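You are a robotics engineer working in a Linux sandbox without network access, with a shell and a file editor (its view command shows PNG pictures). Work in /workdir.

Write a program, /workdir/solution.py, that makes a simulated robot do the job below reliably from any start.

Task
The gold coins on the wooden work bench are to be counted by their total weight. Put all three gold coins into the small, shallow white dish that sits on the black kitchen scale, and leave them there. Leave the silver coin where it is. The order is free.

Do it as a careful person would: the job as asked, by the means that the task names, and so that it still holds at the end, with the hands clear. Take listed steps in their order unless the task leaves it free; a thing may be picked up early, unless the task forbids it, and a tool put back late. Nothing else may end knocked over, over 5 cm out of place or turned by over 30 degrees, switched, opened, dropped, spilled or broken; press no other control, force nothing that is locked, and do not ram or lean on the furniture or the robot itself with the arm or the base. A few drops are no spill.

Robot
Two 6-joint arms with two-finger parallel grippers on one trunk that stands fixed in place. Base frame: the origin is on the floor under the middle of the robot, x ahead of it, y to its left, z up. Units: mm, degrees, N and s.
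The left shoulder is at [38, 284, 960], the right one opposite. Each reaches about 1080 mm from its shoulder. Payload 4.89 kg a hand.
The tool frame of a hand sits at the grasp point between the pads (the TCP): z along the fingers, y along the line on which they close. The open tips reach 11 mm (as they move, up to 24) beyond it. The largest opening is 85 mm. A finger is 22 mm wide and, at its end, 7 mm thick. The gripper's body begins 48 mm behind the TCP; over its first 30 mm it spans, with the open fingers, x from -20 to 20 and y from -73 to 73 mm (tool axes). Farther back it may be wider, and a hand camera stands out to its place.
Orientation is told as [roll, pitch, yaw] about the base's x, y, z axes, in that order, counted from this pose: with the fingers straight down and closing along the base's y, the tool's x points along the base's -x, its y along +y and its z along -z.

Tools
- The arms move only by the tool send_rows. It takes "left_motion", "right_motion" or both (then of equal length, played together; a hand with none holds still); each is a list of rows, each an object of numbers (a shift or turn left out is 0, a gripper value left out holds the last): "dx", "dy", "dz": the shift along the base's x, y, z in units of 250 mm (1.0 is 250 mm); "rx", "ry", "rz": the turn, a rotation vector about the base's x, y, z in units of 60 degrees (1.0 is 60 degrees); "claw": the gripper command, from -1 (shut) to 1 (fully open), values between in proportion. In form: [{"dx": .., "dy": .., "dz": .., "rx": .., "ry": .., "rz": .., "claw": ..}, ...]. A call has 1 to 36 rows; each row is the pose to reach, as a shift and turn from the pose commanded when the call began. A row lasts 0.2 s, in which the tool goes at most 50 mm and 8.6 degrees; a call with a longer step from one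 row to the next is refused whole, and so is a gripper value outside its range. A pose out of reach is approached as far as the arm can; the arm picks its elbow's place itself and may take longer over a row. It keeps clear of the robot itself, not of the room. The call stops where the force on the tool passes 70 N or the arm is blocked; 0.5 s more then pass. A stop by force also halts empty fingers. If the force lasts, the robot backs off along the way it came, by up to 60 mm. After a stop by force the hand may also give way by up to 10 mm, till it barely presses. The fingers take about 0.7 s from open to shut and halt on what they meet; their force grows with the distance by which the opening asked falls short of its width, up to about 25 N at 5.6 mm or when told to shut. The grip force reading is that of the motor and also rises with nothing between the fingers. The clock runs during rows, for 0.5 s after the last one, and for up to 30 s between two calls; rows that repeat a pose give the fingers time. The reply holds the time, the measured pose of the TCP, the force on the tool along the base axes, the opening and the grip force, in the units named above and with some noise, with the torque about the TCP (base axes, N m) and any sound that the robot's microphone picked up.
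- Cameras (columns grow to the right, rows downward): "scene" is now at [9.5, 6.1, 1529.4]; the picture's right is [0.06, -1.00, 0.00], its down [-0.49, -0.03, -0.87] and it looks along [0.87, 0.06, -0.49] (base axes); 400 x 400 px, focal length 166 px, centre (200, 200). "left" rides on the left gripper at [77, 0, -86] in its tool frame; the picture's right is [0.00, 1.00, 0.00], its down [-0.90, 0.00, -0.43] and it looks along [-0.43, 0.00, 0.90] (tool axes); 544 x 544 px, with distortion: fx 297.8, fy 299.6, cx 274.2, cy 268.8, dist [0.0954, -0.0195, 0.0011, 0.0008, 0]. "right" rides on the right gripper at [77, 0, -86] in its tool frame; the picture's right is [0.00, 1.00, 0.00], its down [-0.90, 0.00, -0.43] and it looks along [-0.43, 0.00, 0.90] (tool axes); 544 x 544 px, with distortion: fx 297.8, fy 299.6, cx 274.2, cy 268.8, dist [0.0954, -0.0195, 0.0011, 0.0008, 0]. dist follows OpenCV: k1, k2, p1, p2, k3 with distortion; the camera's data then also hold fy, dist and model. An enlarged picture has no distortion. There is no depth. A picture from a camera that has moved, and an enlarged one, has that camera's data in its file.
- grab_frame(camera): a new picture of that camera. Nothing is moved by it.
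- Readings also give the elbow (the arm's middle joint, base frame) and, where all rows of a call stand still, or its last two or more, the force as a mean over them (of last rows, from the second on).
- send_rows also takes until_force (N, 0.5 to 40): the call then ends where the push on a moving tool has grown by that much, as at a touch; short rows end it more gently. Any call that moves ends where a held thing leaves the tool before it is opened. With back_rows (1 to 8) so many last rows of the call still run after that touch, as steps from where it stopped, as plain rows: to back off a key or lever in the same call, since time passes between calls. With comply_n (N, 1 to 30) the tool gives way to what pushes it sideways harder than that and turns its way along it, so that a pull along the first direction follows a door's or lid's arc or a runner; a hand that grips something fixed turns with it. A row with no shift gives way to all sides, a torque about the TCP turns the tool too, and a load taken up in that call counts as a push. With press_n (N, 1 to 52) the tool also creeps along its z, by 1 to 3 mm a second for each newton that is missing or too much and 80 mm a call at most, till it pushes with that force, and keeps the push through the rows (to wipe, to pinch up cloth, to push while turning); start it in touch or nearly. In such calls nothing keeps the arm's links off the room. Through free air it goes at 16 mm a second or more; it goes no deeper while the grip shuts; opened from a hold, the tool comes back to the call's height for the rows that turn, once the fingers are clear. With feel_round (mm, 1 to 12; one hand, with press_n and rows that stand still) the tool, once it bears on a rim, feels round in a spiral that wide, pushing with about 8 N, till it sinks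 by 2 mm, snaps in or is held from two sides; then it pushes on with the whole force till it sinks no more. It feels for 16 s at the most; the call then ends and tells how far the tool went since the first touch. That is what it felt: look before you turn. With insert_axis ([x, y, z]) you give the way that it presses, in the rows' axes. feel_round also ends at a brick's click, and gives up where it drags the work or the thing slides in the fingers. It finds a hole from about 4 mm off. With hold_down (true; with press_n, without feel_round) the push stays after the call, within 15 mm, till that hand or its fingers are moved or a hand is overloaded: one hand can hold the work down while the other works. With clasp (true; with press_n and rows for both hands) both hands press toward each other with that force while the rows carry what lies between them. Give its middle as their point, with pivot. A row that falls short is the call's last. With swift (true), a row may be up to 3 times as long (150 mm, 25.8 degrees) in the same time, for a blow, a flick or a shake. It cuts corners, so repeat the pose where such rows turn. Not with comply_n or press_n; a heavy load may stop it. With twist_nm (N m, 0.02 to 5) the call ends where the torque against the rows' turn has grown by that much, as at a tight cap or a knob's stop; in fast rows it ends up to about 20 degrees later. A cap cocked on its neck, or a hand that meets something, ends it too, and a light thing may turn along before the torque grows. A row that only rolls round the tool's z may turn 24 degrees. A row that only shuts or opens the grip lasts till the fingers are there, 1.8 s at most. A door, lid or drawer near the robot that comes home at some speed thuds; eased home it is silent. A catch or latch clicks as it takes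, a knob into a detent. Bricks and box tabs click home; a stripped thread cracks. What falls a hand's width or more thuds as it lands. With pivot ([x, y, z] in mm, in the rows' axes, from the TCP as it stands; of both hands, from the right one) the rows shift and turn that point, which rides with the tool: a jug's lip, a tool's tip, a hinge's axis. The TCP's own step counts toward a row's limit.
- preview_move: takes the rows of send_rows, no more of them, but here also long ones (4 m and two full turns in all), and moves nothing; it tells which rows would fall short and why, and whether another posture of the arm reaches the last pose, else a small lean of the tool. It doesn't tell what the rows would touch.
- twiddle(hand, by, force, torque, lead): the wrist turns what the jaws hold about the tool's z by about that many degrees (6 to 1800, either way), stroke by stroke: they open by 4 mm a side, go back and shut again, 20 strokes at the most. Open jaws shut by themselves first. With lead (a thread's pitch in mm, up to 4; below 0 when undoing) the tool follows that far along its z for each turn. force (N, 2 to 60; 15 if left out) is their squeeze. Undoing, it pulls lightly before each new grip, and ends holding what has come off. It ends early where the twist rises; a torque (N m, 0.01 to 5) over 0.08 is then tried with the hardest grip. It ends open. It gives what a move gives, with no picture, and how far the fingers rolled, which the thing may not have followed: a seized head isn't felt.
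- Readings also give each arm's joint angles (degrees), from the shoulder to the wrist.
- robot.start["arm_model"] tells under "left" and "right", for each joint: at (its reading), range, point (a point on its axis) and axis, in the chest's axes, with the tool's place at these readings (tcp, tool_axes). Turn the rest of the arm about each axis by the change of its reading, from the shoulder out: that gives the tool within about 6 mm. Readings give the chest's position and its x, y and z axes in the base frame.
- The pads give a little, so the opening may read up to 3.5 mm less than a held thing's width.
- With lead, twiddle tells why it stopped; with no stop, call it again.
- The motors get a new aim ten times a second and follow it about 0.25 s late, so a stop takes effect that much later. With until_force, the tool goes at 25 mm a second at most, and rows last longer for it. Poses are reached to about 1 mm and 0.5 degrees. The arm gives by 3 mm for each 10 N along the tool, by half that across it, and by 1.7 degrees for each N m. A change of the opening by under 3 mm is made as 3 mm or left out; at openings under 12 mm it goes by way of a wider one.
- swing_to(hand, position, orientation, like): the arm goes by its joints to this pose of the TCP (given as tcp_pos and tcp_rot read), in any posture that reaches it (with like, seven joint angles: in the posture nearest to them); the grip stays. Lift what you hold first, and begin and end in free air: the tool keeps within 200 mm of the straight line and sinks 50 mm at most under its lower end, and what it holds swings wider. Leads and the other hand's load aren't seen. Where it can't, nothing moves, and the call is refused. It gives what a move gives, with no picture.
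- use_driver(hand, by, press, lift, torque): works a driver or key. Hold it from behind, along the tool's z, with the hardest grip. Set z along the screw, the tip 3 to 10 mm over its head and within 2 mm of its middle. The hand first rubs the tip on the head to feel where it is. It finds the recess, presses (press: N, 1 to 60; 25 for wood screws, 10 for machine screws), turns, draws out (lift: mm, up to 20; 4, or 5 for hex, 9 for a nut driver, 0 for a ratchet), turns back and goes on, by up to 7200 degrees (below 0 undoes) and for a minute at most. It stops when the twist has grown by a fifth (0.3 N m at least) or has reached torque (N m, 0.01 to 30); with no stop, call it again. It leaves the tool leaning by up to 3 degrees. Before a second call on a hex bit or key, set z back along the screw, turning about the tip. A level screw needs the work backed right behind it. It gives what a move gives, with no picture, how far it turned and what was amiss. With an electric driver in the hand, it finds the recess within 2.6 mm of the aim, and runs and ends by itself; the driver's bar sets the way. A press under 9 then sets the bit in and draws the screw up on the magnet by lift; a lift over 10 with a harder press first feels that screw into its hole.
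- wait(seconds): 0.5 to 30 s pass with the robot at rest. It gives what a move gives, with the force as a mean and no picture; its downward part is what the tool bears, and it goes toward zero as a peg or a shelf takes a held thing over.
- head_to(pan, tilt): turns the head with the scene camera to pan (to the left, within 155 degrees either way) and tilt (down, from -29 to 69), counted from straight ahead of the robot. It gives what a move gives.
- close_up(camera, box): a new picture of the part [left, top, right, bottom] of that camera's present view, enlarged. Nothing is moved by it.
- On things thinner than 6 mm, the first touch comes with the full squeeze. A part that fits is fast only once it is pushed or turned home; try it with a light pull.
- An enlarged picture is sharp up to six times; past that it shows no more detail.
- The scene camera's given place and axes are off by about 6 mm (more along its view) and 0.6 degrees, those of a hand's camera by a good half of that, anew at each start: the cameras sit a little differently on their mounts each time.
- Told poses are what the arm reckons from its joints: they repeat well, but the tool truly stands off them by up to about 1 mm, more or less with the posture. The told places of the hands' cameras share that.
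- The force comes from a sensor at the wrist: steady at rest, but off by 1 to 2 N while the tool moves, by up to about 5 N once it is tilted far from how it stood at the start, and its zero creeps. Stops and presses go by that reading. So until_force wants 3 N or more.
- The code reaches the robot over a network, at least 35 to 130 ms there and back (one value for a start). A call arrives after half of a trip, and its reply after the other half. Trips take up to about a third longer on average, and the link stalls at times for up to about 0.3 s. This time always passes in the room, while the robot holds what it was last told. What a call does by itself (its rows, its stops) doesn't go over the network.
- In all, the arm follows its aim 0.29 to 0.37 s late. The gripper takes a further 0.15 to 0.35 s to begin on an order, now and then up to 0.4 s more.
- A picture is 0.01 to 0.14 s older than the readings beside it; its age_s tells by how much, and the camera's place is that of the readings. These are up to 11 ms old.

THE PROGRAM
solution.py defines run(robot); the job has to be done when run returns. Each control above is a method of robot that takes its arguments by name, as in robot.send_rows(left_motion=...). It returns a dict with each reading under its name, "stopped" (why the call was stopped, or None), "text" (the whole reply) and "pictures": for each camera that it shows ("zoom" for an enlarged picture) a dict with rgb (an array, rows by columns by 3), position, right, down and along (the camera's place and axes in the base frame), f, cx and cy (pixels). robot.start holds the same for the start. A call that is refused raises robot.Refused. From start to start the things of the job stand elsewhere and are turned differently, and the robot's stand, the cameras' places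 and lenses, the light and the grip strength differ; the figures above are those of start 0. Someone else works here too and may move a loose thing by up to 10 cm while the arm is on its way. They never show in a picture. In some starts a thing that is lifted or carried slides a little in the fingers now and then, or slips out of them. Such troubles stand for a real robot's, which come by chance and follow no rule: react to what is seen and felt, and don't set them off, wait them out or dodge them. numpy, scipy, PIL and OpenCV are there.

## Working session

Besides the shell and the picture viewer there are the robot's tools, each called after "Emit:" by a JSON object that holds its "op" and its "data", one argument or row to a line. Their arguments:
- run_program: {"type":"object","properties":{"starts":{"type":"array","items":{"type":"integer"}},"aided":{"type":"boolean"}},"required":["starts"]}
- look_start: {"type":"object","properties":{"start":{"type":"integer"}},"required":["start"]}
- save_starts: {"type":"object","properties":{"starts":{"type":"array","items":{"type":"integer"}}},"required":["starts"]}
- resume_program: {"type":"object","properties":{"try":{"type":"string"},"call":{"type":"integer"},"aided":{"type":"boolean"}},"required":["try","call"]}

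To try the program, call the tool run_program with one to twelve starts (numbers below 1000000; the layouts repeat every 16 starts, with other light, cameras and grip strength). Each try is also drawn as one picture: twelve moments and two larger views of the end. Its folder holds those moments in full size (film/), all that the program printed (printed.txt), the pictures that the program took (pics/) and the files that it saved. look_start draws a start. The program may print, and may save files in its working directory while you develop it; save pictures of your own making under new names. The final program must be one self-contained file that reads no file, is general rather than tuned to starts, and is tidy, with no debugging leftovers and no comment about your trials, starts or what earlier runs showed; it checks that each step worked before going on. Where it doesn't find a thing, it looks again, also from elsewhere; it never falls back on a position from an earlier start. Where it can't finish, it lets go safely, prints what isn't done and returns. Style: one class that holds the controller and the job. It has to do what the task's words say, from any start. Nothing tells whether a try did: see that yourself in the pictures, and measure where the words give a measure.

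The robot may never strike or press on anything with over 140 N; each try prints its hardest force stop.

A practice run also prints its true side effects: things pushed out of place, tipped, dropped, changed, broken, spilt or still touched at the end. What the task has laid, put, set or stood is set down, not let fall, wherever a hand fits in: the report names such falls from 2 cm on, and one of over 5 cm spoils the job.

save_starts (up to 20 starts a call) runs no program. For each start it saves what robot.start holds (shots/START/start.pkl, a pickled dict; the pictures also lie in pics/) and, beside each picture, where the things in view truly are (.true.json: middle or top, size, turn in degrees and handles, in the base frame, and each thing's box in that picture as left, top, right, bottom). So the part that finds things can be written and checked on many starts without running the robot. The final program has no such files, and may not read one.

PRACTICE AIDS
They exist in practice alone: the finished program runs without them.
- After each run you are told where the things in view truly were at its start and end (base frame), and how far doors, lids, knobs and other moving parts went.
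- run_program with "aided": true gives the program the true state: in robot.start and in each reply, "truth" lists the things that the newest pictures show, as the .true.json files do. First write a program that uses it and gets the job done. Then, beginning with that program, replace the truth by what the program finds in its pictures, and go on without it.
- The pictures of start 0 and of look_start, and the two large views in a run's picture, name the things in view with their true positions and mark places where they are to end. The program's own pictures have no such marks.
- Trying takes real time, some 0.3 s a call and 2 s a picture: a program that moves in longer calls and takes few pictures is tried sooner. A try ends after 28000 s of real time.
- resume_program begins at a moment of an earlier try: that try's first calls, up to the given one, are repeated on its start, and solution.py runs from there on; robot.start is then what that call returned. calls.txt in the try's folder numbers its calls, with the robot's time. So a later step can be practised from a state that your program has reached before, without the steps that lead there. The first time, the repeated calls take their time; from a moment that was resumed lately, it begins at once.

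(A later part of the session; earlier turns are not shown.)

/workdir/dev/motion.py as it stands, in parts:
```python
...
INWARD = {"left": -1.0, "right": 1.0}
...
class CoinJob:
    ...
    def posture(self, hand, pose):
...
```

```bash
cd /workdir && ls -la . dev runs && cat dev/motion.py
```

```text
.:
total 44
drwxr-xr-x  7 agent agent  4096 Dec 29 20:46 .
drwxr-xr-x 22 root  root   4096 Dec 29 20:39 ..
drwxr-xr-x  2 agent agent  4096 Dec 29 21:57 dev
drwxr-xr-x  2 agent agent  4096 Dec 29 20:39 pics
drwxr-xr-x 10 agent agent  4096 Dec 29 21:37 runs
drwxr-xr-x 18 agent agent  4096 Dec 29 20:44 shots
-rw-r--r--  1 agent agent 13949 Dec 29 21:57 solution.py
drwxr-xr-x  3 agent agent  4096 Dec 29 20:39 start0

dev:
total 40
drwxr-xr-x 2 agent agent 4096 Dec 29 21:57 .
drwxr-xr-x 7 agent agent 4096 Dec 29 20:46 ..
-rw-r--r-- 1 agent agent 4618 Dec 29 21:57 aided.py
-rw-r--r-- 1 agent agent 3881 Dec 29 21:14 base.py
-rw-r--r-- 1 agent agent  512 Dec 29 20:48 mont.py
-rw-r--r-- 1 agent agent 9331 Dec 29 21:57 motion.py
-rw-r--r-- 1 agent agent 1314 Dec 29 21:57 t_plan.py

runs:
total 40
drwxr-xr-x 10 agent agent 4096 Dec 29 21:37 .
drwxr-xr-x  7 agent agent 4096 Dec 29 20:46 ..
drwxr-xr-x  4 agent agent 4096 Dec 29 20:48 002_start0
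drwxr-xr-x  4 agent agent 4096 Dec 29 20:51 003_start0
drwxr-xr-x  4 agent agent 4096 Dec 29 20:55 004_start0
drwxr-xr-x  4 agent agent 4096 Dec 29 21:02 005_start0
drwxr-xr-x  4 agent agent 4096 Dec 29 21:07 006_start0
drwxr-xr-x  4 agent agent 4096 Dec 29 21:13 007_start0
drwxr-xr-x  4 agent agent 4096 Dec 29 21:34 008_start0
drwxr-xr-x  4 agent agent 4096 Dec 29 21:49 009_start0
import cv2
import numpy as np
from scipy import ndimage, optimize
from scipy.spatial.transform import Rotation

HANDS = ("left", "right")
INWARD = {"left": -1.0, "right": 1.0}
UP = np.array([0.0, 0.0, 1.0])
TOOL_DOWN = np.diag([-1.0, 1.0, -1.0])
COIN_RADIUS, COIN_HEIGHT = 12.5, 2.0
DISH_RADIUS, DISH_HEIGHT, DISH_FLOOR = 42.0, 24.0, 4.0
SCALE_SIZE, SCALE_HEIGHT = (220.0, 170.0), 18.0
TIP = np.array([-11.0, 0.0, 23.4])
PINCH_LEANS = (60.0, 57.0, 54.0)
PLACE_LEAN = 42.0
PINCH_SETBACK = 1.2
OPEN_GAP, RELEASE_GAP = 34.0, 29.5
TOUCH_FORCE = 3.0
MAP_ORIGIN, MAP_SHAPE, MAP_CELL = np.array([400.0, -750.0]), (400, 750), 2.0
HAND_BALLS = np.array(
    [(x, side * y, z, r) for side in (-1, 1) for x, y, z, r in
     [(-6, 20, 18.4, 7), (6, 20, 18.4, 7), (0, 23, 2, 14), (0, 28, -22, 22), (0, 42, -55, 26)]]
    + [(-5, 0, 32, 3), (0, 0, -85, 40), (0, 0, -130, 40), (0, 0, -180, 42), (0, 0, -260, 47), (77, 0, -95, 38)],
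    float)


class CoinJob:
    def __init__(self, robot):
        self.robot = robot
        self.state = robot.start
        self.arms = {hand: self.arm_sizes(hand) for hand in HANDS}
        self.bench = 800.0
        self.levels = []
        self.active = None

    def arm_sizes(self, hand):
        model = self.state["arm_model"][hand]
        point, axis = np.array(model["point"]), np.array(model["axis"])
        tool_z = np.array(model["tool_axes"])[:, 2]
        span = lambda i, j: np.linalg.norm(np.cross(point[j] - point[i], axis[1]))
        return {"base": point[0] + self.state["chest position"], "upper": span(1, 3), "fore": span(3, 4),
                "offset": abs((point[5] - point[0]) @ axis[1]), "wrist": abs((point[6] - point[5]) @ axis[5]),
                "tool": (model["tcp"] - point[5]) @ tool_z}

    @staticmethod
    def axes(heading, lean):
        return Rotation.from_euler("yz", [-lean, heading], degrees=True).as_matrix() @ np.diag([1.0, -1.0, -1.0])

    def tool(self, hand):
        turn = Rotation.from_euler("xyz", self.state[hand + "_tcp_rot"], degrees=True)
        return np.array(self.state[hand + "_tcp_pos"], float), turn.as_matrix() @ TOOL_DOWN

    def pose(self, hand):
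        tcp, axes = self.tool(hand)
        tip = tcp + axes @ TIP
        heading = np.degrees(np.arctan2(axes[1, 0], axes[0, 0]))
        lean = np.degrees(np.arcsin(axes[2, 0]))
        plane = self.posture(hand, [*tip, heading, lean])["plane"]
        return np.array([*tip, plane + (heading - plane) % 360, lean])

    def posture(self, hand, pose):
        arm, axes = self.arms[hand], self.axes(*pose[3:])
        tcp = pose[:3] - axes @ TIP
        centre = tcp - arm["tool"] * axes[:, 2]
        out = (centre - arm["base"])[:2]
        plane = np.arctan2(out[1], out[0]) - INWARD[hand] * np.arcsin(min(1.0, arm["offset"] / np.hypot(*out)))
        across = np.array([-np.sin(plane), np.cos(plane), 0.0])
        link = np.cross(axes[:, 2], across)
        link /= np.linalg.norm(link)
        knee = centre - arm["wrist"] * link
        inward = INWARD[hand] * across
        forearm_end = knee - arm["offset"] * inward
        balls = [(*(knee - 22 * link), 47), (*(knee + 55 * link), 42), (*(knee - 65 * inward), 42),
                 (*(forearm_end - 12 * inward), 48)]
        balls = np.vstack([np.column_stack([tcp + HAND_BALLS[:, :3] @ axes.T, HAND_BALLS[:, 3]]), balls])
        return {"plane": np.degrees(plane), "balls": balls,
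                "stretch": np.linalg.norm(forearm_end - arm["base"]) / (arm["upper"] + arm["fore"]),
                "roll": np.degrees(np.arccos(np.clip(-link @ axes[:, 0], -1, 1))),
                "outboard": np.max(-INWARD[hand] * balls[:, 1] + balls[:, 3]) - abs(arm["base"][1])}

    def reaches(self, hand, pose):
        posture = self.posture(hand, pose)
        return 0.3 < posture["stretch"] < 0.985 and posture["roll"] < 168 and posture["outboard"] < 210

    def move(self, hand, targets, step=40.0, gap=None, **options):
        path = [self.pose(hand)]
        for target in np.atleast_2d(np.array(targets, float)):
            change = target - path[-1]
            turn = np.hypot(*change[3:])
            count = max(1, int(np.ceil(max((np.linalg.norm(change[:3]) + 0.45 * turn) / step, turn / 7.5))))
            path += list(np.linspace(path[-1], target, count + 1)[1:])
        for first in range(1, len(path), 22):
            tcp, axes = self.tool(hand)
            rows = []
            for pose in path[first:first + 22]:
                aim = self.axes(*pose[3:])
                shift = (pose[:3] - aim @ TIP - tcp) / 250
                turn = Rotation.from_matrix(aim @ axes.T).as_rotvec(degrees=True) / 60
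                rows.append(dict(zip(("dx", "dy", "dz", "rx", "ry", "rz"), map(float, [*shift, *turn]))))
            if gap is not None:
                rows[0]["claw"] = gap / 42.5 - 1
            self.state = self.robot.send_rows(**{hand + "_motion": rows}, **options)
            if self.state["stopped"]:
                return False
        return True

    def shift(self, hand, by, **options):
        return self.move(hand, self.pose(hand) + [*by, 0, 0], **options)

    def grip(self, hand, gap):
        self.state = self.robot.send_rows(**{hand + "_motion": [{"claw": gap / 42.5 - 1}] * 3})

    def holds_coin(self, hand):
        return abs(self.state[hand + "_finger_gap"] - 2 * COIN_RADIUS) < 3 and self.state[hand + "_finger_force"] > 5

    def touch_down(self, hand, pose, depth):
        return not self.move(hand, pose - [0, 0, depth, 0, 0], step=1.0, until_force=TOUCH_FORCE)

    def home(self, hand, heading=180.0):
        return np.array([520.0, -INWARD[hand] * 340, self.bench + 280, heading, 0.0])

    def travel(self, hand, target, gap=None):
        now = self.pose(hand)
        height = self.bench + 125
        way = [np.array([*now[:2], max(now[2], height), *now[3:]])]
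        if abs(target[3] - now[3]) > 80:
            way += [self.home(hand, np.clip(now[3], 50, 310)), self.home(hand, np.clip(target[3], 50, 310))]
        way += [np.array([*target[:2], max(target[2], height), *target[3:]]), target]
        return self.move(hand, way, gap=gap)

    def use(self, hand):
        if self.active not in (None, hand):
            self.travel(self.active, self.home(self.active))
        self.active = hand

    def clearance(self, balls, above):
        cells = ((balls[:, :2] - MAP_ORIGIN) / MAP_CELL).T
        room = np.inf
        for top, distance in self.levels:
            if top > above + 1:
                beside = ndimage.map_coordinates(distance, cells, order=1, mode="nearest")
                room = min(room, np.min(np.hypot(beside, np.maximum(balls[:, 2] - top, 0)) - balls[:, 3]))
        return room

    def poses_at(self, hand, point, lean):
        towards = point[:2] - self.arms[hand]["base"][:2]
        bearing = np.degrees(np.arctan2(towards[1], towards[0]))
        for heading in bearing + np.arange(-110.0, 111.0, 5.0):
            pose = np.array([*point, heading, lean])
            plane = self.posture(hand, pose)["plane"]
            pose[3] = plane + (heading - plane) % 360
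            if self.reaches(hand, pose):
                yield pose

    def place_pose(self, hand, point, like):
        options = [pose for pose in self.poses_at(hand, point, PLACE_LEAN) if (pose[3] > 180) == (like > 180)
                   and self.reaches(hand, pose + [0, 0, 100, 0, 0])]
        def cost(pose):
            posture = self.posture(hand, pose)
            return (abs(pose[3] - like) / 40 + max(0, posture["stretch"] - 0.93) * 40 + max(0, posture["roll"] - 150) / 10
                    + max(0, 25 - self.clearance(posture["balls"], self.dish[2])) / 5)
        return min(options, key=cost, default=None)

    def plan_pinch(self, coin, hands=HANDS):
        best = (-np.inf, None, None, None)
        for hand in hands:
            delivers = {side: self.place_pose(hand, self.dish, 180 + 130 * side) is not None for side in (-1, 1)}
            for lean in PINCH_LEANS:
                for pose in self.poses_at(hand, coin, lean):
                    posture = self.posture(hand, pose)
                    balls = posture["balls"]
                    wrist = np.min(balls[-4:, 2] - balls[-4:, 3]) - self.bench
                    if wrist < 12:
                        continue
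                    room = self.clearance(balls, coin[2])
                    aside = abs((pose[3] + 180) % 360 - 180)
                    score = (min(room, 14) + min(wrist, 25) / 5 + (lean - 60) / 1.5 - max(0, aside - 45) / 8
                             - max(0, posture["outboard"] - 140) / 12 - max(0, posture["stretch"] - 0.93) * 60
                             - 12 * (not delivers[1 if pose[3] > 180 else -1]) + 2 * (hand == self.active) - 1.5 * (pose[3] > 180))
                    if score > best[0]:
                        best = (score, hand, pose, room)
        return best[1:]

    def low_way(self, hand, start, end):
        count = int(max(np.linalg.norm((end - start)[:2]) / 15, abs(end[3] - start[3]) / 4, 4)) + 1
        way = np.linspace(start, end, count)
        way[:, 2] = start[2]
        for pose in way:
            while self.clearance(self.posture(hand, pose)["balls"], self.bench) < 8 and pose[2] < self.bench + 150:
                pose[2] += 3
        way[:, 2] = ndimage.maximum_filter1d(way[:, 2], 3)
        return way
```

```bash
cd /workdir && cat dev/aided.py && cat dev/t_plan.py && cat dev/mont.py
```

```text
import pickle
class Dev(CoinJob):
    log=[]
    def snap(self,cam,tag,box=None):
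        o=self.robot.close_up(camera=cam,box=box) if box else self.robot.grab_frame(camera=cam)
        p=list(o['pictures'].values())[0]
        T=o['truth']; T=T['things'] if isinstance(T,dict) else T
        self.log.append(dict(tag=tag,cam=cam,pic=p,truth=T,state={k:v for k,v in self.state.items() if k not in('pictures','truth','arm_model','text')},coins=[c.copy() for c in getattr(self,'coins',[])]))
        return T
    def P(self,*a): print(f"{self.state['time_s']:.0f}",*a); self.lines.append(' '.join(map(str,(f"{self.state['time_s']:.0f}",)+a)))
    def near(self,T,p):
        cs=[np.array(t['centre'],float) for t in T if t['name']=='coin' and abs(t['yaw']+90)>0.5]
        cs=[c for c in cs if np.hypot(*(c-self.dish)[:2])>35]
        return min(cs,key=lambda c:np.linalg.norm(c-p),default=None)
    def go(self):
        self.lines=[]
        for h in HANDS: self.move(h,self.home(h))
        self.state=self.robot.head_to(pan=0,tilt=42)
        T=self.snap('scene','scene')
        self.snap('scene','scenezoom',[100,145,210,255]); self.snap('scene','scenezoom',[190,145,300,255])
        for h in HANDS: self.move(h,[700,-INWARD[h]*220,1130,180,-8])
        for h in HANDS: T=T+self.snap(h,'survey')
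        for h in HANDS: self.move(h,self.home(h))
        self.dish=np.array([t['top'] for t in T if t['name']=='cake dish'][0],float)
        coins={tuple(t['centre']) for t in T if t['name']=='coin' and abs(t['yaw']+90)>0.5}
        self.coins=[np.array(c,float) for c in sorted(coins,key=lambda c:c[1])]
        X,Y=np.meshgrid(MAP_ORIGIN[0]+MAP_CELL*np.arange(MAP_SHAPE[0]),MAP_ORIGIN[1]+MAP_CELL*np.arange(MAP_SHAPE[1]),indexing='ij')
        dt=lambda m: ndimage.distance_transform_edt(~m)*MAP_CELL
        self.levels=[(818,dt((abs(X-self.dish[0]+20)<110)&(abs(Y-self.dish[1])<85))),(842,dt(np.hypot(X-self.dish[0],Y-self.dish[1])<42)),(950,dt(X>max(self.dish[0]+70,max(c[0] for c in self.coins)+60)))]
        Z=[195,230,350,385]
        for c in self.coins:
          for attempt in range(4):
            h,pose,room=self.plan_pinch(c-[0,0,1])
            po=self.posture(h,pose)
            self.P('coin',c,h,pose[3:].round(),'room',round(room),'out',round(po['outboard']),'roll',round(po['roll']))
            self.use(h)
            if not self.travel(h,pose+[0,0,65,0,0],gap=OPEN_GAP): self.P('STOP',self.state['stopped'])
            c1=self.near(self.snap(h,'hover'),c); self.snap(h,'hoverzoom',Z)
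            if c1 is None: self.P('none seen'); break
            if np.linalg.norm(c1-c)>5: self.P('MOVED',c1); c=c1; continue
            hd=np.array([np.cos(np.radians(pose[3])),np.sin(np.radians(pose[3])),0])
            pose[:3]=c1-[0,0,1]+PINCH_SETBACK*hd
            self.move(h,pose+[0,0,6,0,0]); self.touch_down(h,pose,6)
            c1=self.near(self.snap(h,'touch',Z),c); now=self.pose(h)
            if np.linalg.norm(c1-c)>5: self.P('MOVED late',c1); c=c1; continue
            self.grip(h,0); g=self.state[h+'_finger_gap']
            self.move(h,now+[0,0,14,0,0],step=5)
            self.P(' d',round((c1-now[:3])@hd,1),'z',now[2].round(1),'gap',g,self.state[h+'_finger_gap'],'HELD' if self.holds_coin(h) else 'MISSED',self.state[h+'_joint angles'][-1])
            T=self.snap(h,'lifted')
            if self.holds_coin(h):
                pl=self.place_pose(h,self.dish,pose[3])
                way=self.low_way(h,self.pose(h),pl)
                ok=self.move(h,way,step=30)
                self.P(' carried',pl[3:].round(),'z',way[-1,2].round(),'err',(self.pose(h)-way[-1]).round(1),self.state['stopped'],self.holds_coin(h))
                T=self.snap(h,'overdish')
            if not self.holds_coin(h):
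                self.shift(h,[0,0,60],gap=OPEN_GAP); c=self.near(self.snap(h,'lost'),c); self.P(' LOST now',c)
                if c is None: break
                continue
            self.move(h,pl+[0,0,14,0,0],step=12); self.touch_down(h,pl,4)
            self.P(' set z',self.pose(h)[2].round(1),self.holds_coin(h),(self.state['stopped'] or '')[25:60])
            self.grip(h,RELEASE_GAP); self.shift(h,[0,0,60],step=15)
            T=self.snap(h,'after',[130,130,410,410])
            self.P(' dish',[(t['centre'],t['tilt']) for t in T if t['name'] in('coin','sauce dish') and np.hypot(*(np.array(t['centre'])-self.dish)[:2])<60])
            break
        self.use(None)
        for h in HANDS: self.move(h,[700,-INWARD[h]*220,1130,180,-8]); self.snap(h,'final')
def run(robot):
    d=Dev(robot)
    try: d.go()
    finally:
        pickle.dump(d.log,open('log.pkl','wb'))
import sys,pickle,json,time; sys.path.insert(0,'/workdir')
from solution import *
for s in range(16):
    class R: start=pickle.load(open(f'/workdir/shots/{s}/start.pkl','rb'))
    j=CoinJob(R)
    if s==0: print(j.arms,j.pose('left'),j.posture('left',j.pose('left'))['roll'])
    T=sum([json.load(open(f'/workdir/shots/{s}/pics/000_{c}.true.json'))['things'] for c in('scene','left','right')],[])
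    j.dish=np.array([t['top'] for t in T if t['name']=='cake dish'][0],float)
    coins=[np.array(c,float) for c in {tuple(t['centre']) for t in T if t['name']=='coin' and abs(t['yaw']+90)>0.5}]
    X,Y=np.meshgrid(MAP_ORIGIN[0]+MAP_CELL*np.arange(MAP_SHAPE[0]),MAP_ORIGIN[1]+MAP_CELL*np.arange(MAP_SHAPE[1]),indexing='ij')
    dt=lambda m: ndimage.distance_transform_edt(~m)*MAP_CELL
    j.levels=[(818,dt((abs(X-j.dish[0]+20)<110)&(abs(Y-j.dish[1])<85))),(842,dt(np.hypot(X-j.dish[0],Y-j.dish[1])<42)),(950,dt(X>max(j.dish[0]+70,max(c[0] for c in coins)+60)))]
    o=[]
    for c in coins:
        t=time.time(); h,p,room=j.plan_pinch(c-[0,0,1]); pl=j.place_pose(h,j.dish,p[3])
        o.append(f"{c[:2]} {h[0]} {p[3]:.0f}/{p[4]:.0f} r{room:.0f} o{j.posture(h,p)['outboard']:.0f} -> "+(f"{pl[3]:.0f} {j.posture(h,pl)['stretch']:.2f}" if pl is not None else 'NONE'))
    print(s,' | '.join(o))
print(time.time()-t)
import sys
from PIL import Image, ImageDraw
def mont(files,out,cols=4,n=400):
    rows=(len(files)+cols-1)//cols
    im=Image.new('RGB',(n*cols,n*rows))
    for i,f in enumerate(files):
        a=Image.open(f).convert('RGB').resize((n,n),Image.LANCZOS)
        ImageDraw.Draw(a).text((3,3),'/'.join(f.split('/')[-3:]).replace('/pics',''),fill=(255,0,255))
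        im.paste(a,((i%cols)*n,(i//cols)*n))
    im.save(out)
if __name__=='__main__':
    mont(sys.argv[4:],sys.argv[1],int(sys.argv[2]),int(sys.argv[3]))
```

```bash
cd /workdir && python dev/t_plan.py; cat shots/0/pics/000_scene.true.json | head -c 3000; python - <<'E'
import pickle
s=pickle.load(open('shots/0/start.pkl','rb'))
print(s.keys()); print(s['arm_model'])
E
```

```text
{'left': {'base': array([ 60. , 420.1, 959.8]), 'upper': np.float64(425.0526579941836), 'fore': np.float64(392.0220746535436), 'offset': np.float64(134.00558), 'wrist': np.float64(99.99230000000003), 'tool': np.float64(241.73971000000003)}, 'right': {'base': array([  60. , -419.9,  959.8]), 'upper': np.float64(424.9955531565172), 'fore': np.float64(392.01557104027995), 'offset': np.float64(133.98246), 'wrist': np.float64(100.0689), 'tool': np.float64(241.95305000000002)}} [ 5.30440824e+02  2.11500000e+02  1.10281923e+03  1.80000000e+02
 -1.00000000e-01] 9.026656246977993
0 [813. 149.] r 337/60 r26 o-446 -> 339 0.81 | [ 750. -134.] l 26/60 r20 o-440 -> 26 0.82 | [ 885. -233.] r 313/60 r20 o-140 -> 314 0.88
1 [ 819. -270.] r 311/60 r26 o-108 -> 322 0.92 | [ 912. -351.] r 305/60 r54 o-47 -> 322 0.92 | [805.  67.] r 318/60 r30 o-414 -> 322 0.92
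2 [869. -95.] r 317/60 r49 o-261 -> 355 0.95 | [739. 386.] l 57/60 r59 o-13 -> 57 0.88 | [745. -63.] l 30/60 r103 o-379 -> 32 0.81
3 [ 735. -321.] r 308/60 r15 o-65 -> 309 0.87 | [ 890. -402.] r 301/60 r32 o3 -> 299 0.90 | [797.  56.] l 39/60 r25 o-287 -> 5 0.94
4 [ 613. -113.] l 21/60 r54 o-405 -> 22 0.72 | [ 786. -209.] r 316/60 r38 o-153 -> 314 0.88 | [736. 271.] l 48/60 r41 o-102 -> 47 0.80
5 [754. 133.] l 43/60 r22 o-221 -> 24 0.93 | [ 860. -223.] r 314/60 r50 o-147 -> 341 0.92 | [731. -49.] l 30/60 r40 o-366 -> 24 0.93
6 [ 738. -205.] l 22/60 r68 o-500 -> 21 0.89 | [ 875. -288.] r 309/60 r42 o-97 -> 316 0.92 | [682. 182.] l 39/60 r77 o-164 -> 31 0.92
7 [ 868. -373.] r 303/60 r65 o-26 -> 315 0.93 | [ 743. -332.] r 307/60 r71 o-58 -> 315 0.93 | [739. 131.] l 42/60 r81 o-221 -> 9 0.97
8 [714. 136.] l 37/60 r13 o-202 -> 39 0.91 | [ 847. -326.] r 307/60 r69 o-66 -> 323 0.93 | [ 680. -232.] l 19/60 r152 o-517 -> 19 0.86
9 [ 734. -239.] l 16/60 r110 o-515 -> 13 0.75 | [ 712. -153.] l 24/60 r86 o-452 -> 23 0.77 | [666. 196.] r 325/60 r38 o-527 -> 327 0.87
10 [850. 221.] l 46/60 r14 o-148 -> 31 0.93 | [ 896. -262.] r 311/60 r71 o-118 -> 348 0.93 | [ 751. -210.] l 18/60 r143 o-492 -> 16 0.89
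11 [723. 256.] l 46/60 r46 o-113 -> 48 0.90 | [ 913. -191.] r 315/60 r55 o-175 -> 369 0.97
12 [847. -50.] l 34/60 r73 o-379 -> 35 0.79 | [798. 329.] l 333/54 r14 o176 -> 320 0.73 | [686.  58.] l 35/60 r70 o-273 -> 35 0.79
13 [ 822. -180.] r 312/60 r64 o-189 -> 341 0.92 | [ 838. -268.] r 311/60 r79 o-110 -> 341 0.92 | [703. 203.] l 41/60 r24 o-151 -> 42 0.88
14 [811. 332.] l 53/60 r26 o-60 -> 55 0.89 | [815.   0.] l 36/60 r22 o-335 -> 35 0.83 | [ 878. -160.] r 313/60 r39 o-209 -> 354 0.94
15 [ 869. -114.] r 66/60 r34 o89 -> 65 0.86 | [753. -80.] l 44/60 r14 o-433 -> 45 0.91 | [779. 188.] r 340/60 r29 o-476 -> 340 0.90
0.08946776390075684
{"time_s": 0.0, "things": [{"name": "coin", "centre": [750.0, -134.0, 801.0], "size": [25.0, 25.0, 2.0], "yaw": -146.0, "tilt": 0, "foot_top_z": [800.0, 802.0]}, {"name": "cake dish", "top": [808.0, 0.0, 822.0], "size": [39.0, 39.0], "yaw": -90.0}, {"name": "coin", "centre": [813.0, 149.0, 801.0], "size": [25.0, 25.0, 2.0], "yaw": 116.0, "tilt": 0, "foot_top_z": [800.0, 802.0]}, {"name": "coin", "centre": [885.0, -233.0, 801.0], "size": [25.0, 25.0, 2.0], "yaw": 12.0, "tilt": 0, "foot_top_z": [800.0, 802.0]}, {"name": "coin", "centre": [728.0, 270.0, 801.0], "size": [25.0, 25.0, 2.0], "yaw": -90.0, "tilt": 0, "foot_top_z": [800.0, 802.0]}, {"name": "kitchen scale tare button", "centre": [702.0, -55.0, 819.0], "handles": [[702.0, -55.0, 821.0]], "moves": "slides", "axis": [0.0, 0.0, -1.0], "now": -0.0, "shut_open": [0.0, 2.0]}]}dict_keys(['stopped', 'text', 'time_s', 'left_tcp_pos', 'left_tcp_rot', 'left_force', 'left_wrist_torque', 'left_finger_gap', 'left_finger_force', 'left_joint angles', 'left_elbow', 'right_tcp_pos', 'right_tcp_rot', 'right_force', 'right_wrist_torque', 'right_finger_gap', 'right_finger_force', 'right_joint angles',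 'right_elbow', 'chest position', 'chest axes', 'head pan, tilt', 'pictures', 'arm_model'])
{'left': {'at': [9.01, -0.75, 0.0, 93.22, 92.56, 90.02, 9.02], 'range': [[-170.0, 170.0], [-95.0, 112.0], [0.0, 0.0], [2.0, 164.0], [-66.0, 273.0], [-170.0, 170.0], [-175.0, 175.0]], 'point': [[60.0, 420.0, 0.0], [38.4, 283.7, 0.0], [38.4, 283.7, 0.0], [53.4, 414.0, 425.0], [440.2, 352.6, 408.1], [420.3, 227.2, 408.1], [519.2, 211.5, 308.2]], 'axis': [[0.0, 0.0, -1.0], [0.1566, 0.9877, 0.0], [0.0, 0.0, 0.0], [0.1566, 0.9877, 0.0], [-0.1566, -0.9877, 0.0], [0.9877, -0.1566, 0.0015], [-0.0016, -0.0001, 1.0]], 'slides': [False, False, False, False, False, False, False], 'tcp': [519.5, 211.5, 166.2], 'tool_axes': [[-1.0, -0.0001, -0.0016], [-0.0001, 1.0, 0.0001], [0.0016, 0.0001, -1.0]]}, 'right': {'at': [7.71, -2.07, 0.0, 91.14, 89.11, 89.99, 7.75], 'range': [[-170.0, 170.0], [-95.0, 112.0], [0.0, 0.0], [2.0, 164.0], [-66.0, 273.0], [-170.0, 170.0], [-175.0, 175.0]], 'point': [[60.0, -420.0, 0.0], [41.5, -283.2, 0.0], [41.5, -283.2, 0.0], [43.9, -415.1, 424.7], [432.3, -362.5, 431.1], [415.2, -236.7, 431.1], [514.4, -223.2, 331.1]], 'axis': [[0.0, 0.0, 1.0], [-0.1342, 0.991, 0.0], [0.0, 0.0, 0.0], [-0.1342, 0.991, 0.0], [0.1342, -0.991, 0.0], [-0.991, -0.1342, -0.0005], [0.0005, 0.0002, -1.0]], 'slides': [False, False, False, False, False, False, False], 'tcp': [514.5, -223.2, 189.1], 'tool_axes': [[-1.0, 0.0007, -0.0005], [0.0007, 1.0, 0.0002], [0.0005, 0.0002, -1.0]]}}
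```

View /workdir/start0/pics/000_scene.png

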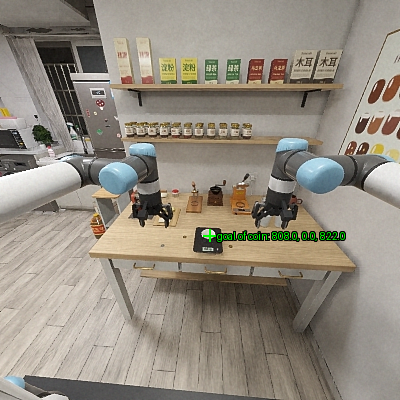

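```bash
cd /workdir && python - <<'E'
s=open('dev/motion.py').read()
s=s.replace("""                "outboard": np.max(-INWARD[hand] * balls[:, 1] + balls[:, 3]) - abs(arm["base"][1])}""",
"""                "outboard": np.max(-INWARD[hand] * balls[:, 1] + balls[:, 3]) - abs(arm["base"][1]),
                "crossing": np.max(INWARD[hand] * balls[:, 1] + balls[:, 3])}""")
s=s.replace("""                             - 12 * (not""","""                             - max(0, posture["crossing"] - 150) / 20 - 12 * (not""")
s=s.replace("return np.array([520.0, -INWARD[hand] * 340, self.bench + 280, heading, 0.0])","return np.array([480.0, -INWARD[hand] * 400, self.bench + 280, heading, 0.0])")
open('dev/motion.py','w').write(s)
E
cat dev/motion.py dev/aided.py > solution.py; sed -i 's/o{j.posture(h,p)\[.outboard.\]:.0f}/o{j.posture(h,p)["outboard"]:.0f} c{j.posture(h,p)["crossing"]:.0f}/; s/o.append(f"\(.*\) -> "+/o.append(f"""\1 -> """+/' dev/t_plan.py; python dev/t_plan.py | tail -17
```

```text
0 [813. 149.] l 300/60 r44 o109 c-128 -> 301 0.76 | [ 750. -134.] r 63/60 r30 o100 c-114 -> 64 0.77 | [ 885. -233.] r 313/60 r20 o-140 c-10 -> 314 0.88
1 [ 819. -270.] r 311/60 r26 o-108 c-42 -> 322 0.92 | [ 912. -351.] r 305/60 r54 o-47 c-107 -> 322 0.92 | [805.  67.] l 290/60 r38 o53 c-49 -> 295 0.93
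2 [869. -95.] r 317/60 r49 o-261 c116 -> 355 0.95 | [739. 386.] l 57/60 r59 o-13 c-137 -> 57 0.88 | [745. -63.] r 318/60 r39 o-288 c146 -> 355 0.95
3 [ 735. -321.] r 308/60 r15 o-65 c-86 -> 309 0.87 | [ 890. -402.] r 301/60 r32 o3 c-150 -> 299 0.90 | [797.  56.] l 39/60 r25 o-287 c141 -> 5 0.94
4 [ 613. -113.] r 319/60 r18 o-233 c91 -> 319 0.86 | [ 786. -209.] r 316/60 r38 o-153 c4 -> 314 0.88 | [736. 271.] l 48/60 r41 o-102 c-47 -> 47 0.80
5 [754. 133.] l 43/60 r22 o-221 c76 -> 24 0.93 | [ 860. -223.] r 314/60 r50 o-147 c-3 -> 341 0.92 | [731. -49.] r 324/60 r39 o-285 c139 -> 341 0.92
6 [ 738. -205.] r 318/60 r18 o-152 c4 -> 316 0.92 | [ 875. -288.] r 309/60 r42 o-97 c-55 -> 316 0.92 | [682. 182.] l 39/60 r77 o-164 c16 -> 31 0.92
7 [ 868. -373.] r 303/60 r65 o-26 c-126 -> 315 0.93 | [ 743. -332.] r 307/60 r71 o-58 c-94 -> 315 0.93 | [739. 131.] l 42/60 r81 o-221 c76 -> 9 0.97
8 [714. 136.] l 37/60 r13 o-202 c54 -> 39 0.91 | [ 847. -326.] r 307/60 r69 o-66 c-87 -> 323 0.93 | [ 680. -232.] r 317/60 r99 o-127 c-21 -> 323 0.93
9 [ 734. -239.] r 315/60 r96 o-126 c-22 -> 317 0.91 | [ 712. -153.] r 317/60 r29 o-201 c57 -> 317 0.91 | [666. 196.] l 305/60 r44 o135 c-174 -> 303 0.72
10 [850. 221.] l 46/60 r14 o-148 c-2 -> 31 0.93 | [ 896. -262.] r 311/60 r71 o-118 c-33 -> 348 0.93 | [ 751. -210.] r 317/60 r86 o-149 c1 -> 348 0.93
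11 [723. 256.] l 46/60 r46 o-113 c-36 -> 48 0.90 | [ 913. -191.] r 315/60 r55 o-175 c26 -> 369 0.97
12 [847. -50.] r 320/60 r72 o-296 c151 -> 368 0.97 | [798. 329.] l 333/54 r14 o176 c-291 -> 320 0.73 | [686.  58.] l 35/60 r70 o-273 c127 -> 35 0.79
13 [ 822. -180.] r 312/60 r64 o-189 c44 -> 341 0.92 | [ 838. -268.] r 311/60 r79 o-110 c-40 -> 341 0.92 | [703. 203.] l 41/60 r24 o-151 c2 -> 42 0.88
14 [811. 332.] l 53/60 r26 o-60 c-93 -> 55 0.89 | [815.   0.] l 31/60 r21 o-321 c170 -> 30 0.81 | [ 878. -160.] r 313/60 r39 o-209 c64 -> 354 0.94
15 [ 869. -114.] r 66/60 r34 o89 c-95 -> 65 0.86 | [753. -80.] r 66/60 r20 o60 c-61 -> 65 0.86 | [779. 188.] l 302/60 r43 o137 c-167 -> 300 0.81
0.1022944450378418
```

Emit:
{"op": "run_program", "data": {
  "starts": [0,2,7,12],
  "aided": true
}}

```text
start 0: the program ran to its end; ended at 127 s after 72 calls; force stops 0; side effects: none; picture: runs/010_start0/film.png
truly, at the start (base frame, mm): coin middle [750.0, -134.0, 801.0], turned -146.0 degrees; cake dish top [808.0, 0.0, 822.0], turned -90.0 degrees; coin middle [813.0, 149.0, 801.0], turned 116.0 degrees; coin middle [885.0, -233.0, 801.0], turned 12.0 degrees; coin middle [728.0, 270.0, 801.0], turned -90.0 degrees; kitchen scale tare button middle [702.0, -55.0, 819.0], slid to -0.0 (shut 0.0, open 2.0)
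truly, at the end (base frame, mm): coin middle [807.0, -2.0, 825.0], turned -145.0 degrees; cake dish top [808.0, 0.0, 822.0], turned -90.0 degrees; coin middle [806.0, 1.0, 827.0], turned 116.0 degrees; coin middle [807.0, 1.0, 823.0], turned 14.0 degrees; coin middle [728.0, 270.0, 801.0], turned -90.0 degrees; kitchen scale tare button middle [702.0, -55.0, 819.0], slid to -0.0 (shut 0.0, open 2.0); sauce dish middle [808.0, 0.0, 830.0], turned -90.0 degrees; kitchen scale middle [788.0, 0.0, 809.0], turned -90.0 degrees; stiff noodle dough bar middle [950.0, 310.0, 821.0], turned -86.0 degrees
truly, parts that move: kitchen scale tare button slides from 0 (shut) to 2 (open) mm: -0 at the start, -0 to -0 on the way, -0 at the end; cup sealer power switch turns from -10 (shut) to 10 (open) degrees: -10 at the start, -10 to -10 on the way, -10 at the end; tea spoon drawer slides from 0 (shut) to 328 (open) mm: 0 at the start, 0 to 0 on the way, 0 at the end; cup sealer lever turns from 0 (shut) to 44 (open) degrees: -0 at the start, -0 to -0 on the way, -0 at the end; clip drawer slides from 0 (shut) to 328 (open) mm: 0 at the start, 0 to 0 on the way, 0 at the end; sesame mill drawer slides from 0 (shut) to 74 (open) mm: 0 at the start, 0 to 0 on the way, 0 at the end; cake press lever turns from 0 (shut) to 44 (open) degrees: -0 at the start, -0 to -0 on the way, -0 at the end; pastry tool drawer slides from 0 (shut) to 328 (open) mm: 0 at the start, 0 to 0 on the way, 0 at the end
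15 coin [ 885. -233.  801.] right [313.  60.] room 20 out -140 roll 133
31  d -0.9 z 799.7 gap 24.8 24.8 HELD -133.6
36  carried [314.  42.] z 858.0 err [-0.1 -0.   0.3  0.1  0.1] None True
41  set z 822.2 True hand): the force on the tool change
44  dish [([807.0, 0.0, 823.0], 0), ([808.0, 0.0, 830.0], 0)]
44 coin [ 750. -134.  801.] right [63. 60.] room 30 out 100 roll 130
67  d -1.0 z 800.0 gap 24.8 24.8 HELD 129.9
70  carried [64. 42.] z 858.0 err [-0.3 -0.1  0.4 -0.   0.2] None True
75  set z 823.6 True hand): the force on the tool change
78  dish [([807.0, -1.0, 825.0], 0), ([807.0, 1.0, 823.0], 0), ([808.0, 0.0, 830.0], 0)]
78 coin [813. 149. 801.] left [300.  60.] room 44 out 109 roll 133
102  d -1.6 z 800.3 gap 24.8 24.8 HELD 133.7
105  carried [301.  42.] z 856.0 err [ 0.7  0.  -0.5 -0.2  0.1] None True
110  set z 826.3 True and): the force on the tool changed
114  dish [([807.0, -2.0, 825.0], 0), ([806.0, 1.0, 827.0], 0), ([807.0, 1.0, 823.0], 0), ([808.0, 0.0, 830.0], 0)]

start 2: the program ran to its end; ended at 119 s after 70 calls; force stops 0; side effects: none; picture: runs/010_start2/film.png
truly, at the start (base frame, mm): coin middle [745.0, -63.0, 801.0], turned 90.0 degrees; cake dish top [870.0, 149.0, 822.0], turned -90.0 degrees; coin middle [739.0, 386.0, 801.0], turned -33.0 degrees; coin middle [869.0, -95.0, 801.0], turned 131.0 degrees; coin middle [790.0, 419.0, 801.0], turned -90.0 degrees; kitchen scale tare button middle [764.0, 94.0, 819.0], slid to -0.0 (shut 0.0, open 2.0)
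truly, at the end (base frame, mm): coin middle [870.0, 149.0, 825.0], turned 127.0 degrees; cake dish top [870.0, 149.0, 822.0], turned -90.0 degrees; coin middle [870.0, 148.0, 827.0], turned -39.0 degrees; coin middle [868.0, 148.0, 823.0], turned 168.0 degrees; kitchen scale tare button middle [764.0, 94.0, 819.0], slid to -0.0 (shut 0.0, open 2.0); sauce dish middle [870.0, 149.0, 830.0], turned -90.0 degrees; kitchen scale middle [850.0, 149.0, 809.0], turned -90.0 degrees; coin middle [790.0, 419.0, 801.0], turned -90.0 degrees; takeaway cup middle [980.0, -340.0, 848.0], turned -90.0 degrees; stiff noodle dough bar middle [950.0, 360.0, 821.0], turned -86.0 degrees
truly, parts that move: kitchen scale tare button slides from 0 (shut) to 2 (open) mm: -0 at the start, -0 to -0 on the way, -0 at the end; tea spoon drawer slides from 0 (shut) to 328 (open) mm: 0 at the start, 0 to 0 on the way, 0 at the end; cup sealer power switch turns from -10 (shut) to 10 (open) degrees: -10 at the start, -10 to -10 on the way, -10 at the end; cup sealer lever turns from 0 (shut) to 44 (open) degrees: -0 at the start, -0 to -0 on the way, -0 at the end; sesame mill drawer slides from 0 (shut) to 74 (open) mm: 0 at the start, 0 to 0 on the way, 0 at the end; clip drawer slides from 0 (shut) to 328 (open) mm: 0 at the start, 0 to 0 on the way, 0 at the end; cake press lever turns from 0 (shut) to 44 (open) degrees: -0 at the start, -0 to -0 on the way, -0 at the end; pastry tool drawer slides from 0 (shut) to 328 (open) mm: 0 at the start, 0 to 0 on the way, 0 at the end
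15 coin [869. -95. 801.] right [317.  60.] room 49 out -261 roll 126
32  d -1.8 z 800.8 gap 24.9 24.9 HELD -126.4
37  carried [355.  42.] z 856.0 err [-0.3 -0.2  0.1  0.   0.1] None True
42  set z 825.9 True hand): the force on the tool change
45  dish [([868.0, 148.0, 823.0], 0), ([870.0, 149.0, 830.0], 0)]
45 coin [745. -63. 801.] right [318.  60.] room 39 out -288 roll 116
55  d -0.8 z 800.6 gap 24.9 24.9 HELD -115.3
59  carried [355.  42.] z 856.0 err [ 0.2 -0.2 -0.3  0.  -0.1] None True
64  set z 825.0 True hand): the force on the tool change
67  dish [([869.0, 149.0, 825.0], 0), ([868.0, 148.0, 823.0], 0), ([870.0, 149.0, 830.0], 0)]
67 coin [739. 386. 801.] left [57. 60.] room 59 out -13 roll 132
92  d -1.5 z 798.9 gap 24.9 24.9 HELD -132.3
97  carried [57. 42.] z 857.0 err [-0.5  0.1 -0.1  0.2  0.3] None True
102  set z 824.8 True and): the force on the tool changed
105  dish [([870.0, 149.0, 825.0], 0), ([870.0, 148.0, 827.0], 0), ([868.0, 148.0, 823.0], 0), ([870.0, 149.0, 830.0], 0)]

start 7: the program ran to its end; ended at 126 s after 70 calls; force stops 0; side effects: none; picture: runs/010_start7/film.png
truly, at the start (base frame, mm): coin middle [743.0, -332.0, 801.0], turned 74.0 degrees; cake dish top [920.0, -99.0, 822.0], turned -90.0 degrees; coin middle [739.0, 131.0, 801.0], turned 50.0 degrees; coin middle [868.0, -373.0, 801.0], turned -78.0 degrees; coin middle [840.0, 171.0, 801.0], turned -90.0 degrees; air conditioner panel colder button middle [407.0, -735.0, 1192.0], slid to -0.0 (shut 0.0, open 3.0); air conditioner panel power button middle [370.0, -735.0, 1192.0], slid to -0.0 (shut 0.0, open 3.0)
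truly, at the end (base frame, mm): coin middle [933.0, -90.0, 825.0], turned 76.0 degrees; cake dish top [924.0, -98.0, 822.0], turned -88.0 degrees; coin middle [919.0, -100.0, 826.0], turned 17.0 degrees; coin middle [926.0, -97.0, 823.0], turned -66.0 degrees; kitchen scale tare button middle [814.0, -154.0, 819.0], slid to -0.0 (shut 0.0, open 2.0); coin middle [840.0, 171.0, 801.0], turned -90.0 degrees; kitchen scale middle [900.0, -99.0, 809.0], turned -90.0 degrees; sauce dish middle [924.0, -98.0, 830.0], turned -88.0 degrees
truly, parts that move: air conditioner panel colder button slides from 0 (shut) to 3 (open) mm: -0 at the start, -0 to -0 on the way, -0 at the end; air conditioner panel power button slides from 0 (shut) to 3 (open) mm: -0 at the start, -0 to -0 on the way, -0 at the end; air conditioner panel warmer button slides from 0 (shut) to 3 (open) mm: -0 at the start, -0 to -0 on the way, -0 at the end; kitchen scale tare button slides from 0 (shut) to 2 (open) mm: -0 at the start, -0 to -0 on the way, -0 at the end; clip drawer slides from 0 (shut) to 328 (open) mm: 0 at the start, 0 to 0 on the way, 0 at the end; cup sealer power switch turns from -10 (shut) to 10 (open) degrees: -10 at the start, -10 to -10 on the way, -10 at the end; tea spoon drawer slides from 0 (shut) to 328 (open) mm: 0 at the start, 0 to 0 on the way, 0 at the end; cup sealer lever turns from 0 (shut) to 44 (open) degrees: -0 at the start, -0 to -0 on the way, -0 at the end
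16 coin [ 868. -373.  801.] right [303.  60.] room 65 out -26 roll 133
33  d -1.5 z 799.7 gap 24.8 24.8 HELD -132.9
37  carried [315.  42.] z 858.0 err [-0.1  0.3  0.2 -0.1 -0.1] None True
43  set z 822.1 True hand): the force on the tool change
46  dish [([920.0, -98.0, 823.0], 0), ([920.0, -99.0, 830.0], 0)]
46 coin [ 743. -332.  801.] right [307.  60.] room 71 out -58 roll 132
57  d -0.6 z 799.5 gap 24.8 24.8 HELD -131.5
62  carried [315.  42.] z 858.0 err [-0.4 -0.1 -0.1  0.   0.4] None True
67  set z 825.8 False hand): the held thing left the tool
71  dish [([934.0, -91.0, 825.0], 0), ([925.0, -97.0, 823.0], 0), ([924.0, -98.0, 830.0], 0)]
71 coin [739. 131. 801.] left [42. 60.] room 81 out -221 roll 124
96  d -1.0 z 799.7 gap 24.8 24.8 HELD -125.0
102  carried [ 9. 42.] z 858.0 err [ 0.5 -1.1 -0.5  0.1  0. ] None True
107  set z 824.9 True and): the force on the tool changed
110  dish [([933.0, -90.0, 825.0], 0), ([919.0, -100.0, 826.0], 11), ([926.0, -97.0, 823.0], 0), ([924.0, -98.0, 830.0], 0)]

start 12: the program ran to its end; ended at 125 s after 72 calls; force stops 0; side effects: none; picture: runs/010_start12/film.png
truly, at the start (base frame, mm): coin middle [686.0, 58.0, 801.0], turned 70.0 degrees; cake dish top [870.0, 203.0, 822.0], turned -90.0 degrees; coin middle [798.0, 329.0, 801.0], turned 22.0 degrees; coin middle [847.0, -50.0, 801.0], turned -119.0 degrees; coin middle [790.0, 473.0, 801.0], turned -90.0 degrees; kitchen scale tare button middle [764.0, 148.0, 819.0], slid to -0.0 (shut 0.0, open 2.0)
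truly, at the end (base frame, mm): coin middle [871.0, 201.0, 825.0], turned 70.0 degrees; cake dish top [870.0, 203.0, 822.0], turned -90.0 degrees; coin middle [869.0, 202.0, 827.0], turned 9.0 degrees; coin middle [869.0, 203.0, 823.0], turned -72.0 degrees; kitchen scale tare button middle [764.0, 148.0, 819.0], slid to -0.0 (shut 0.0, open 2.0); sauce dish middle [870.0, 203.0, 830.0], turned -90.0 degrees; kitchen scale middle [850.0, 203.0, 809.0], turned -90.0 degrees; takeaway cup middle [980.0, -290.0, 848.0], turned -90.0 degrees; coin middle [790.0, 473.0, 801.0], turned -90.0 degrees
truly, parts that move: kitchen scale tare button slides from 0 (shut) to 2 (open) mm: -0 at the start, -0 to -0 on the way, -0 at the end; tea spoon drawer slides from 0 (shut) to 328 (open) mm: 0 at the start, 0 to 0 on the way, 0 at the end; cup sealer power switch turns from -10 (shut) to 10 (open) degrees: -10 at the start, -10 to -10 on the way, -10 at the end; cup sealer lever turns from 0 (shut) to 44 (open) degrees: -0 at the start, -0 to -0 on the way, -0 at the end; clip drawer slides from 0 (shut) to 328 (open) mm: 0 at the start, 0 to 0 on the way, 0 at the end; sesame mill drawer slides from 0 (shut) to 74 (open) mm: 0 at the start, 0 to 0 on the way, 0 at the end; cake press lever turns from 0 (shut) to 44 (open) degrees: -0 at the start, -0 to -0 on the way, -0 at the end; pastry tool drawer slides from 0 (shut) to 328 (open) mm: 0 at the start, 0 to 0 on the way, 0 at the end
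15 coin [847. -50. 801.] right [320.  60.] room 72 out -296 roll 126
30  d -1.9 z 800.1 gap 24.9 24.9 HELD -126.8
35  carried [368.  42.] z 856.0 err [-1.1 -0.  -1.1  0.1 -0.1] None True
40  set z 824.6 True hand): the force on the tool change
43  dish [([868.0, 203.0, 823.0], 0), ([870.0, 203.0, 830.0], 0)]
43 coin [686.  58. 801.] left [35. 60.] room 70 out -273 roll 124
68  d -1.2 z 800.9 gap 24.9 24.9 HELD -124.7
72  carried [35. 42.] z 856.0 err [ 0.4  0.1 -0.2  0.5 -0.1] None True
77  set z 825.5 True and): the force on the tool changed
80  dish [([870.0, 202.0, 825.0], 0), ([869.0, 203.0, 823.0], 0), ([870.0, 203.0, 830.0], 0)]
80 coin [798. 329. 801.] left [333.  54.] room 14 out 176 roll 153
102  d -0.8 z 800.7 gap 24.9 24.9 HELD 152.6
105  carried [320.  42.] z 856.0 err [-0.2 -0.2  0.4  0.1 -0.1] None True
109  set z 826.8 True and): the force on the tool changed
112  dish [([871.0, 201.0, 825.0], 0), ([869.0, 202.0, 827.0], 0), ([869.0, 203.0, 823.0], 0), ([870.0, 203.0, 830.0], 0)]
```

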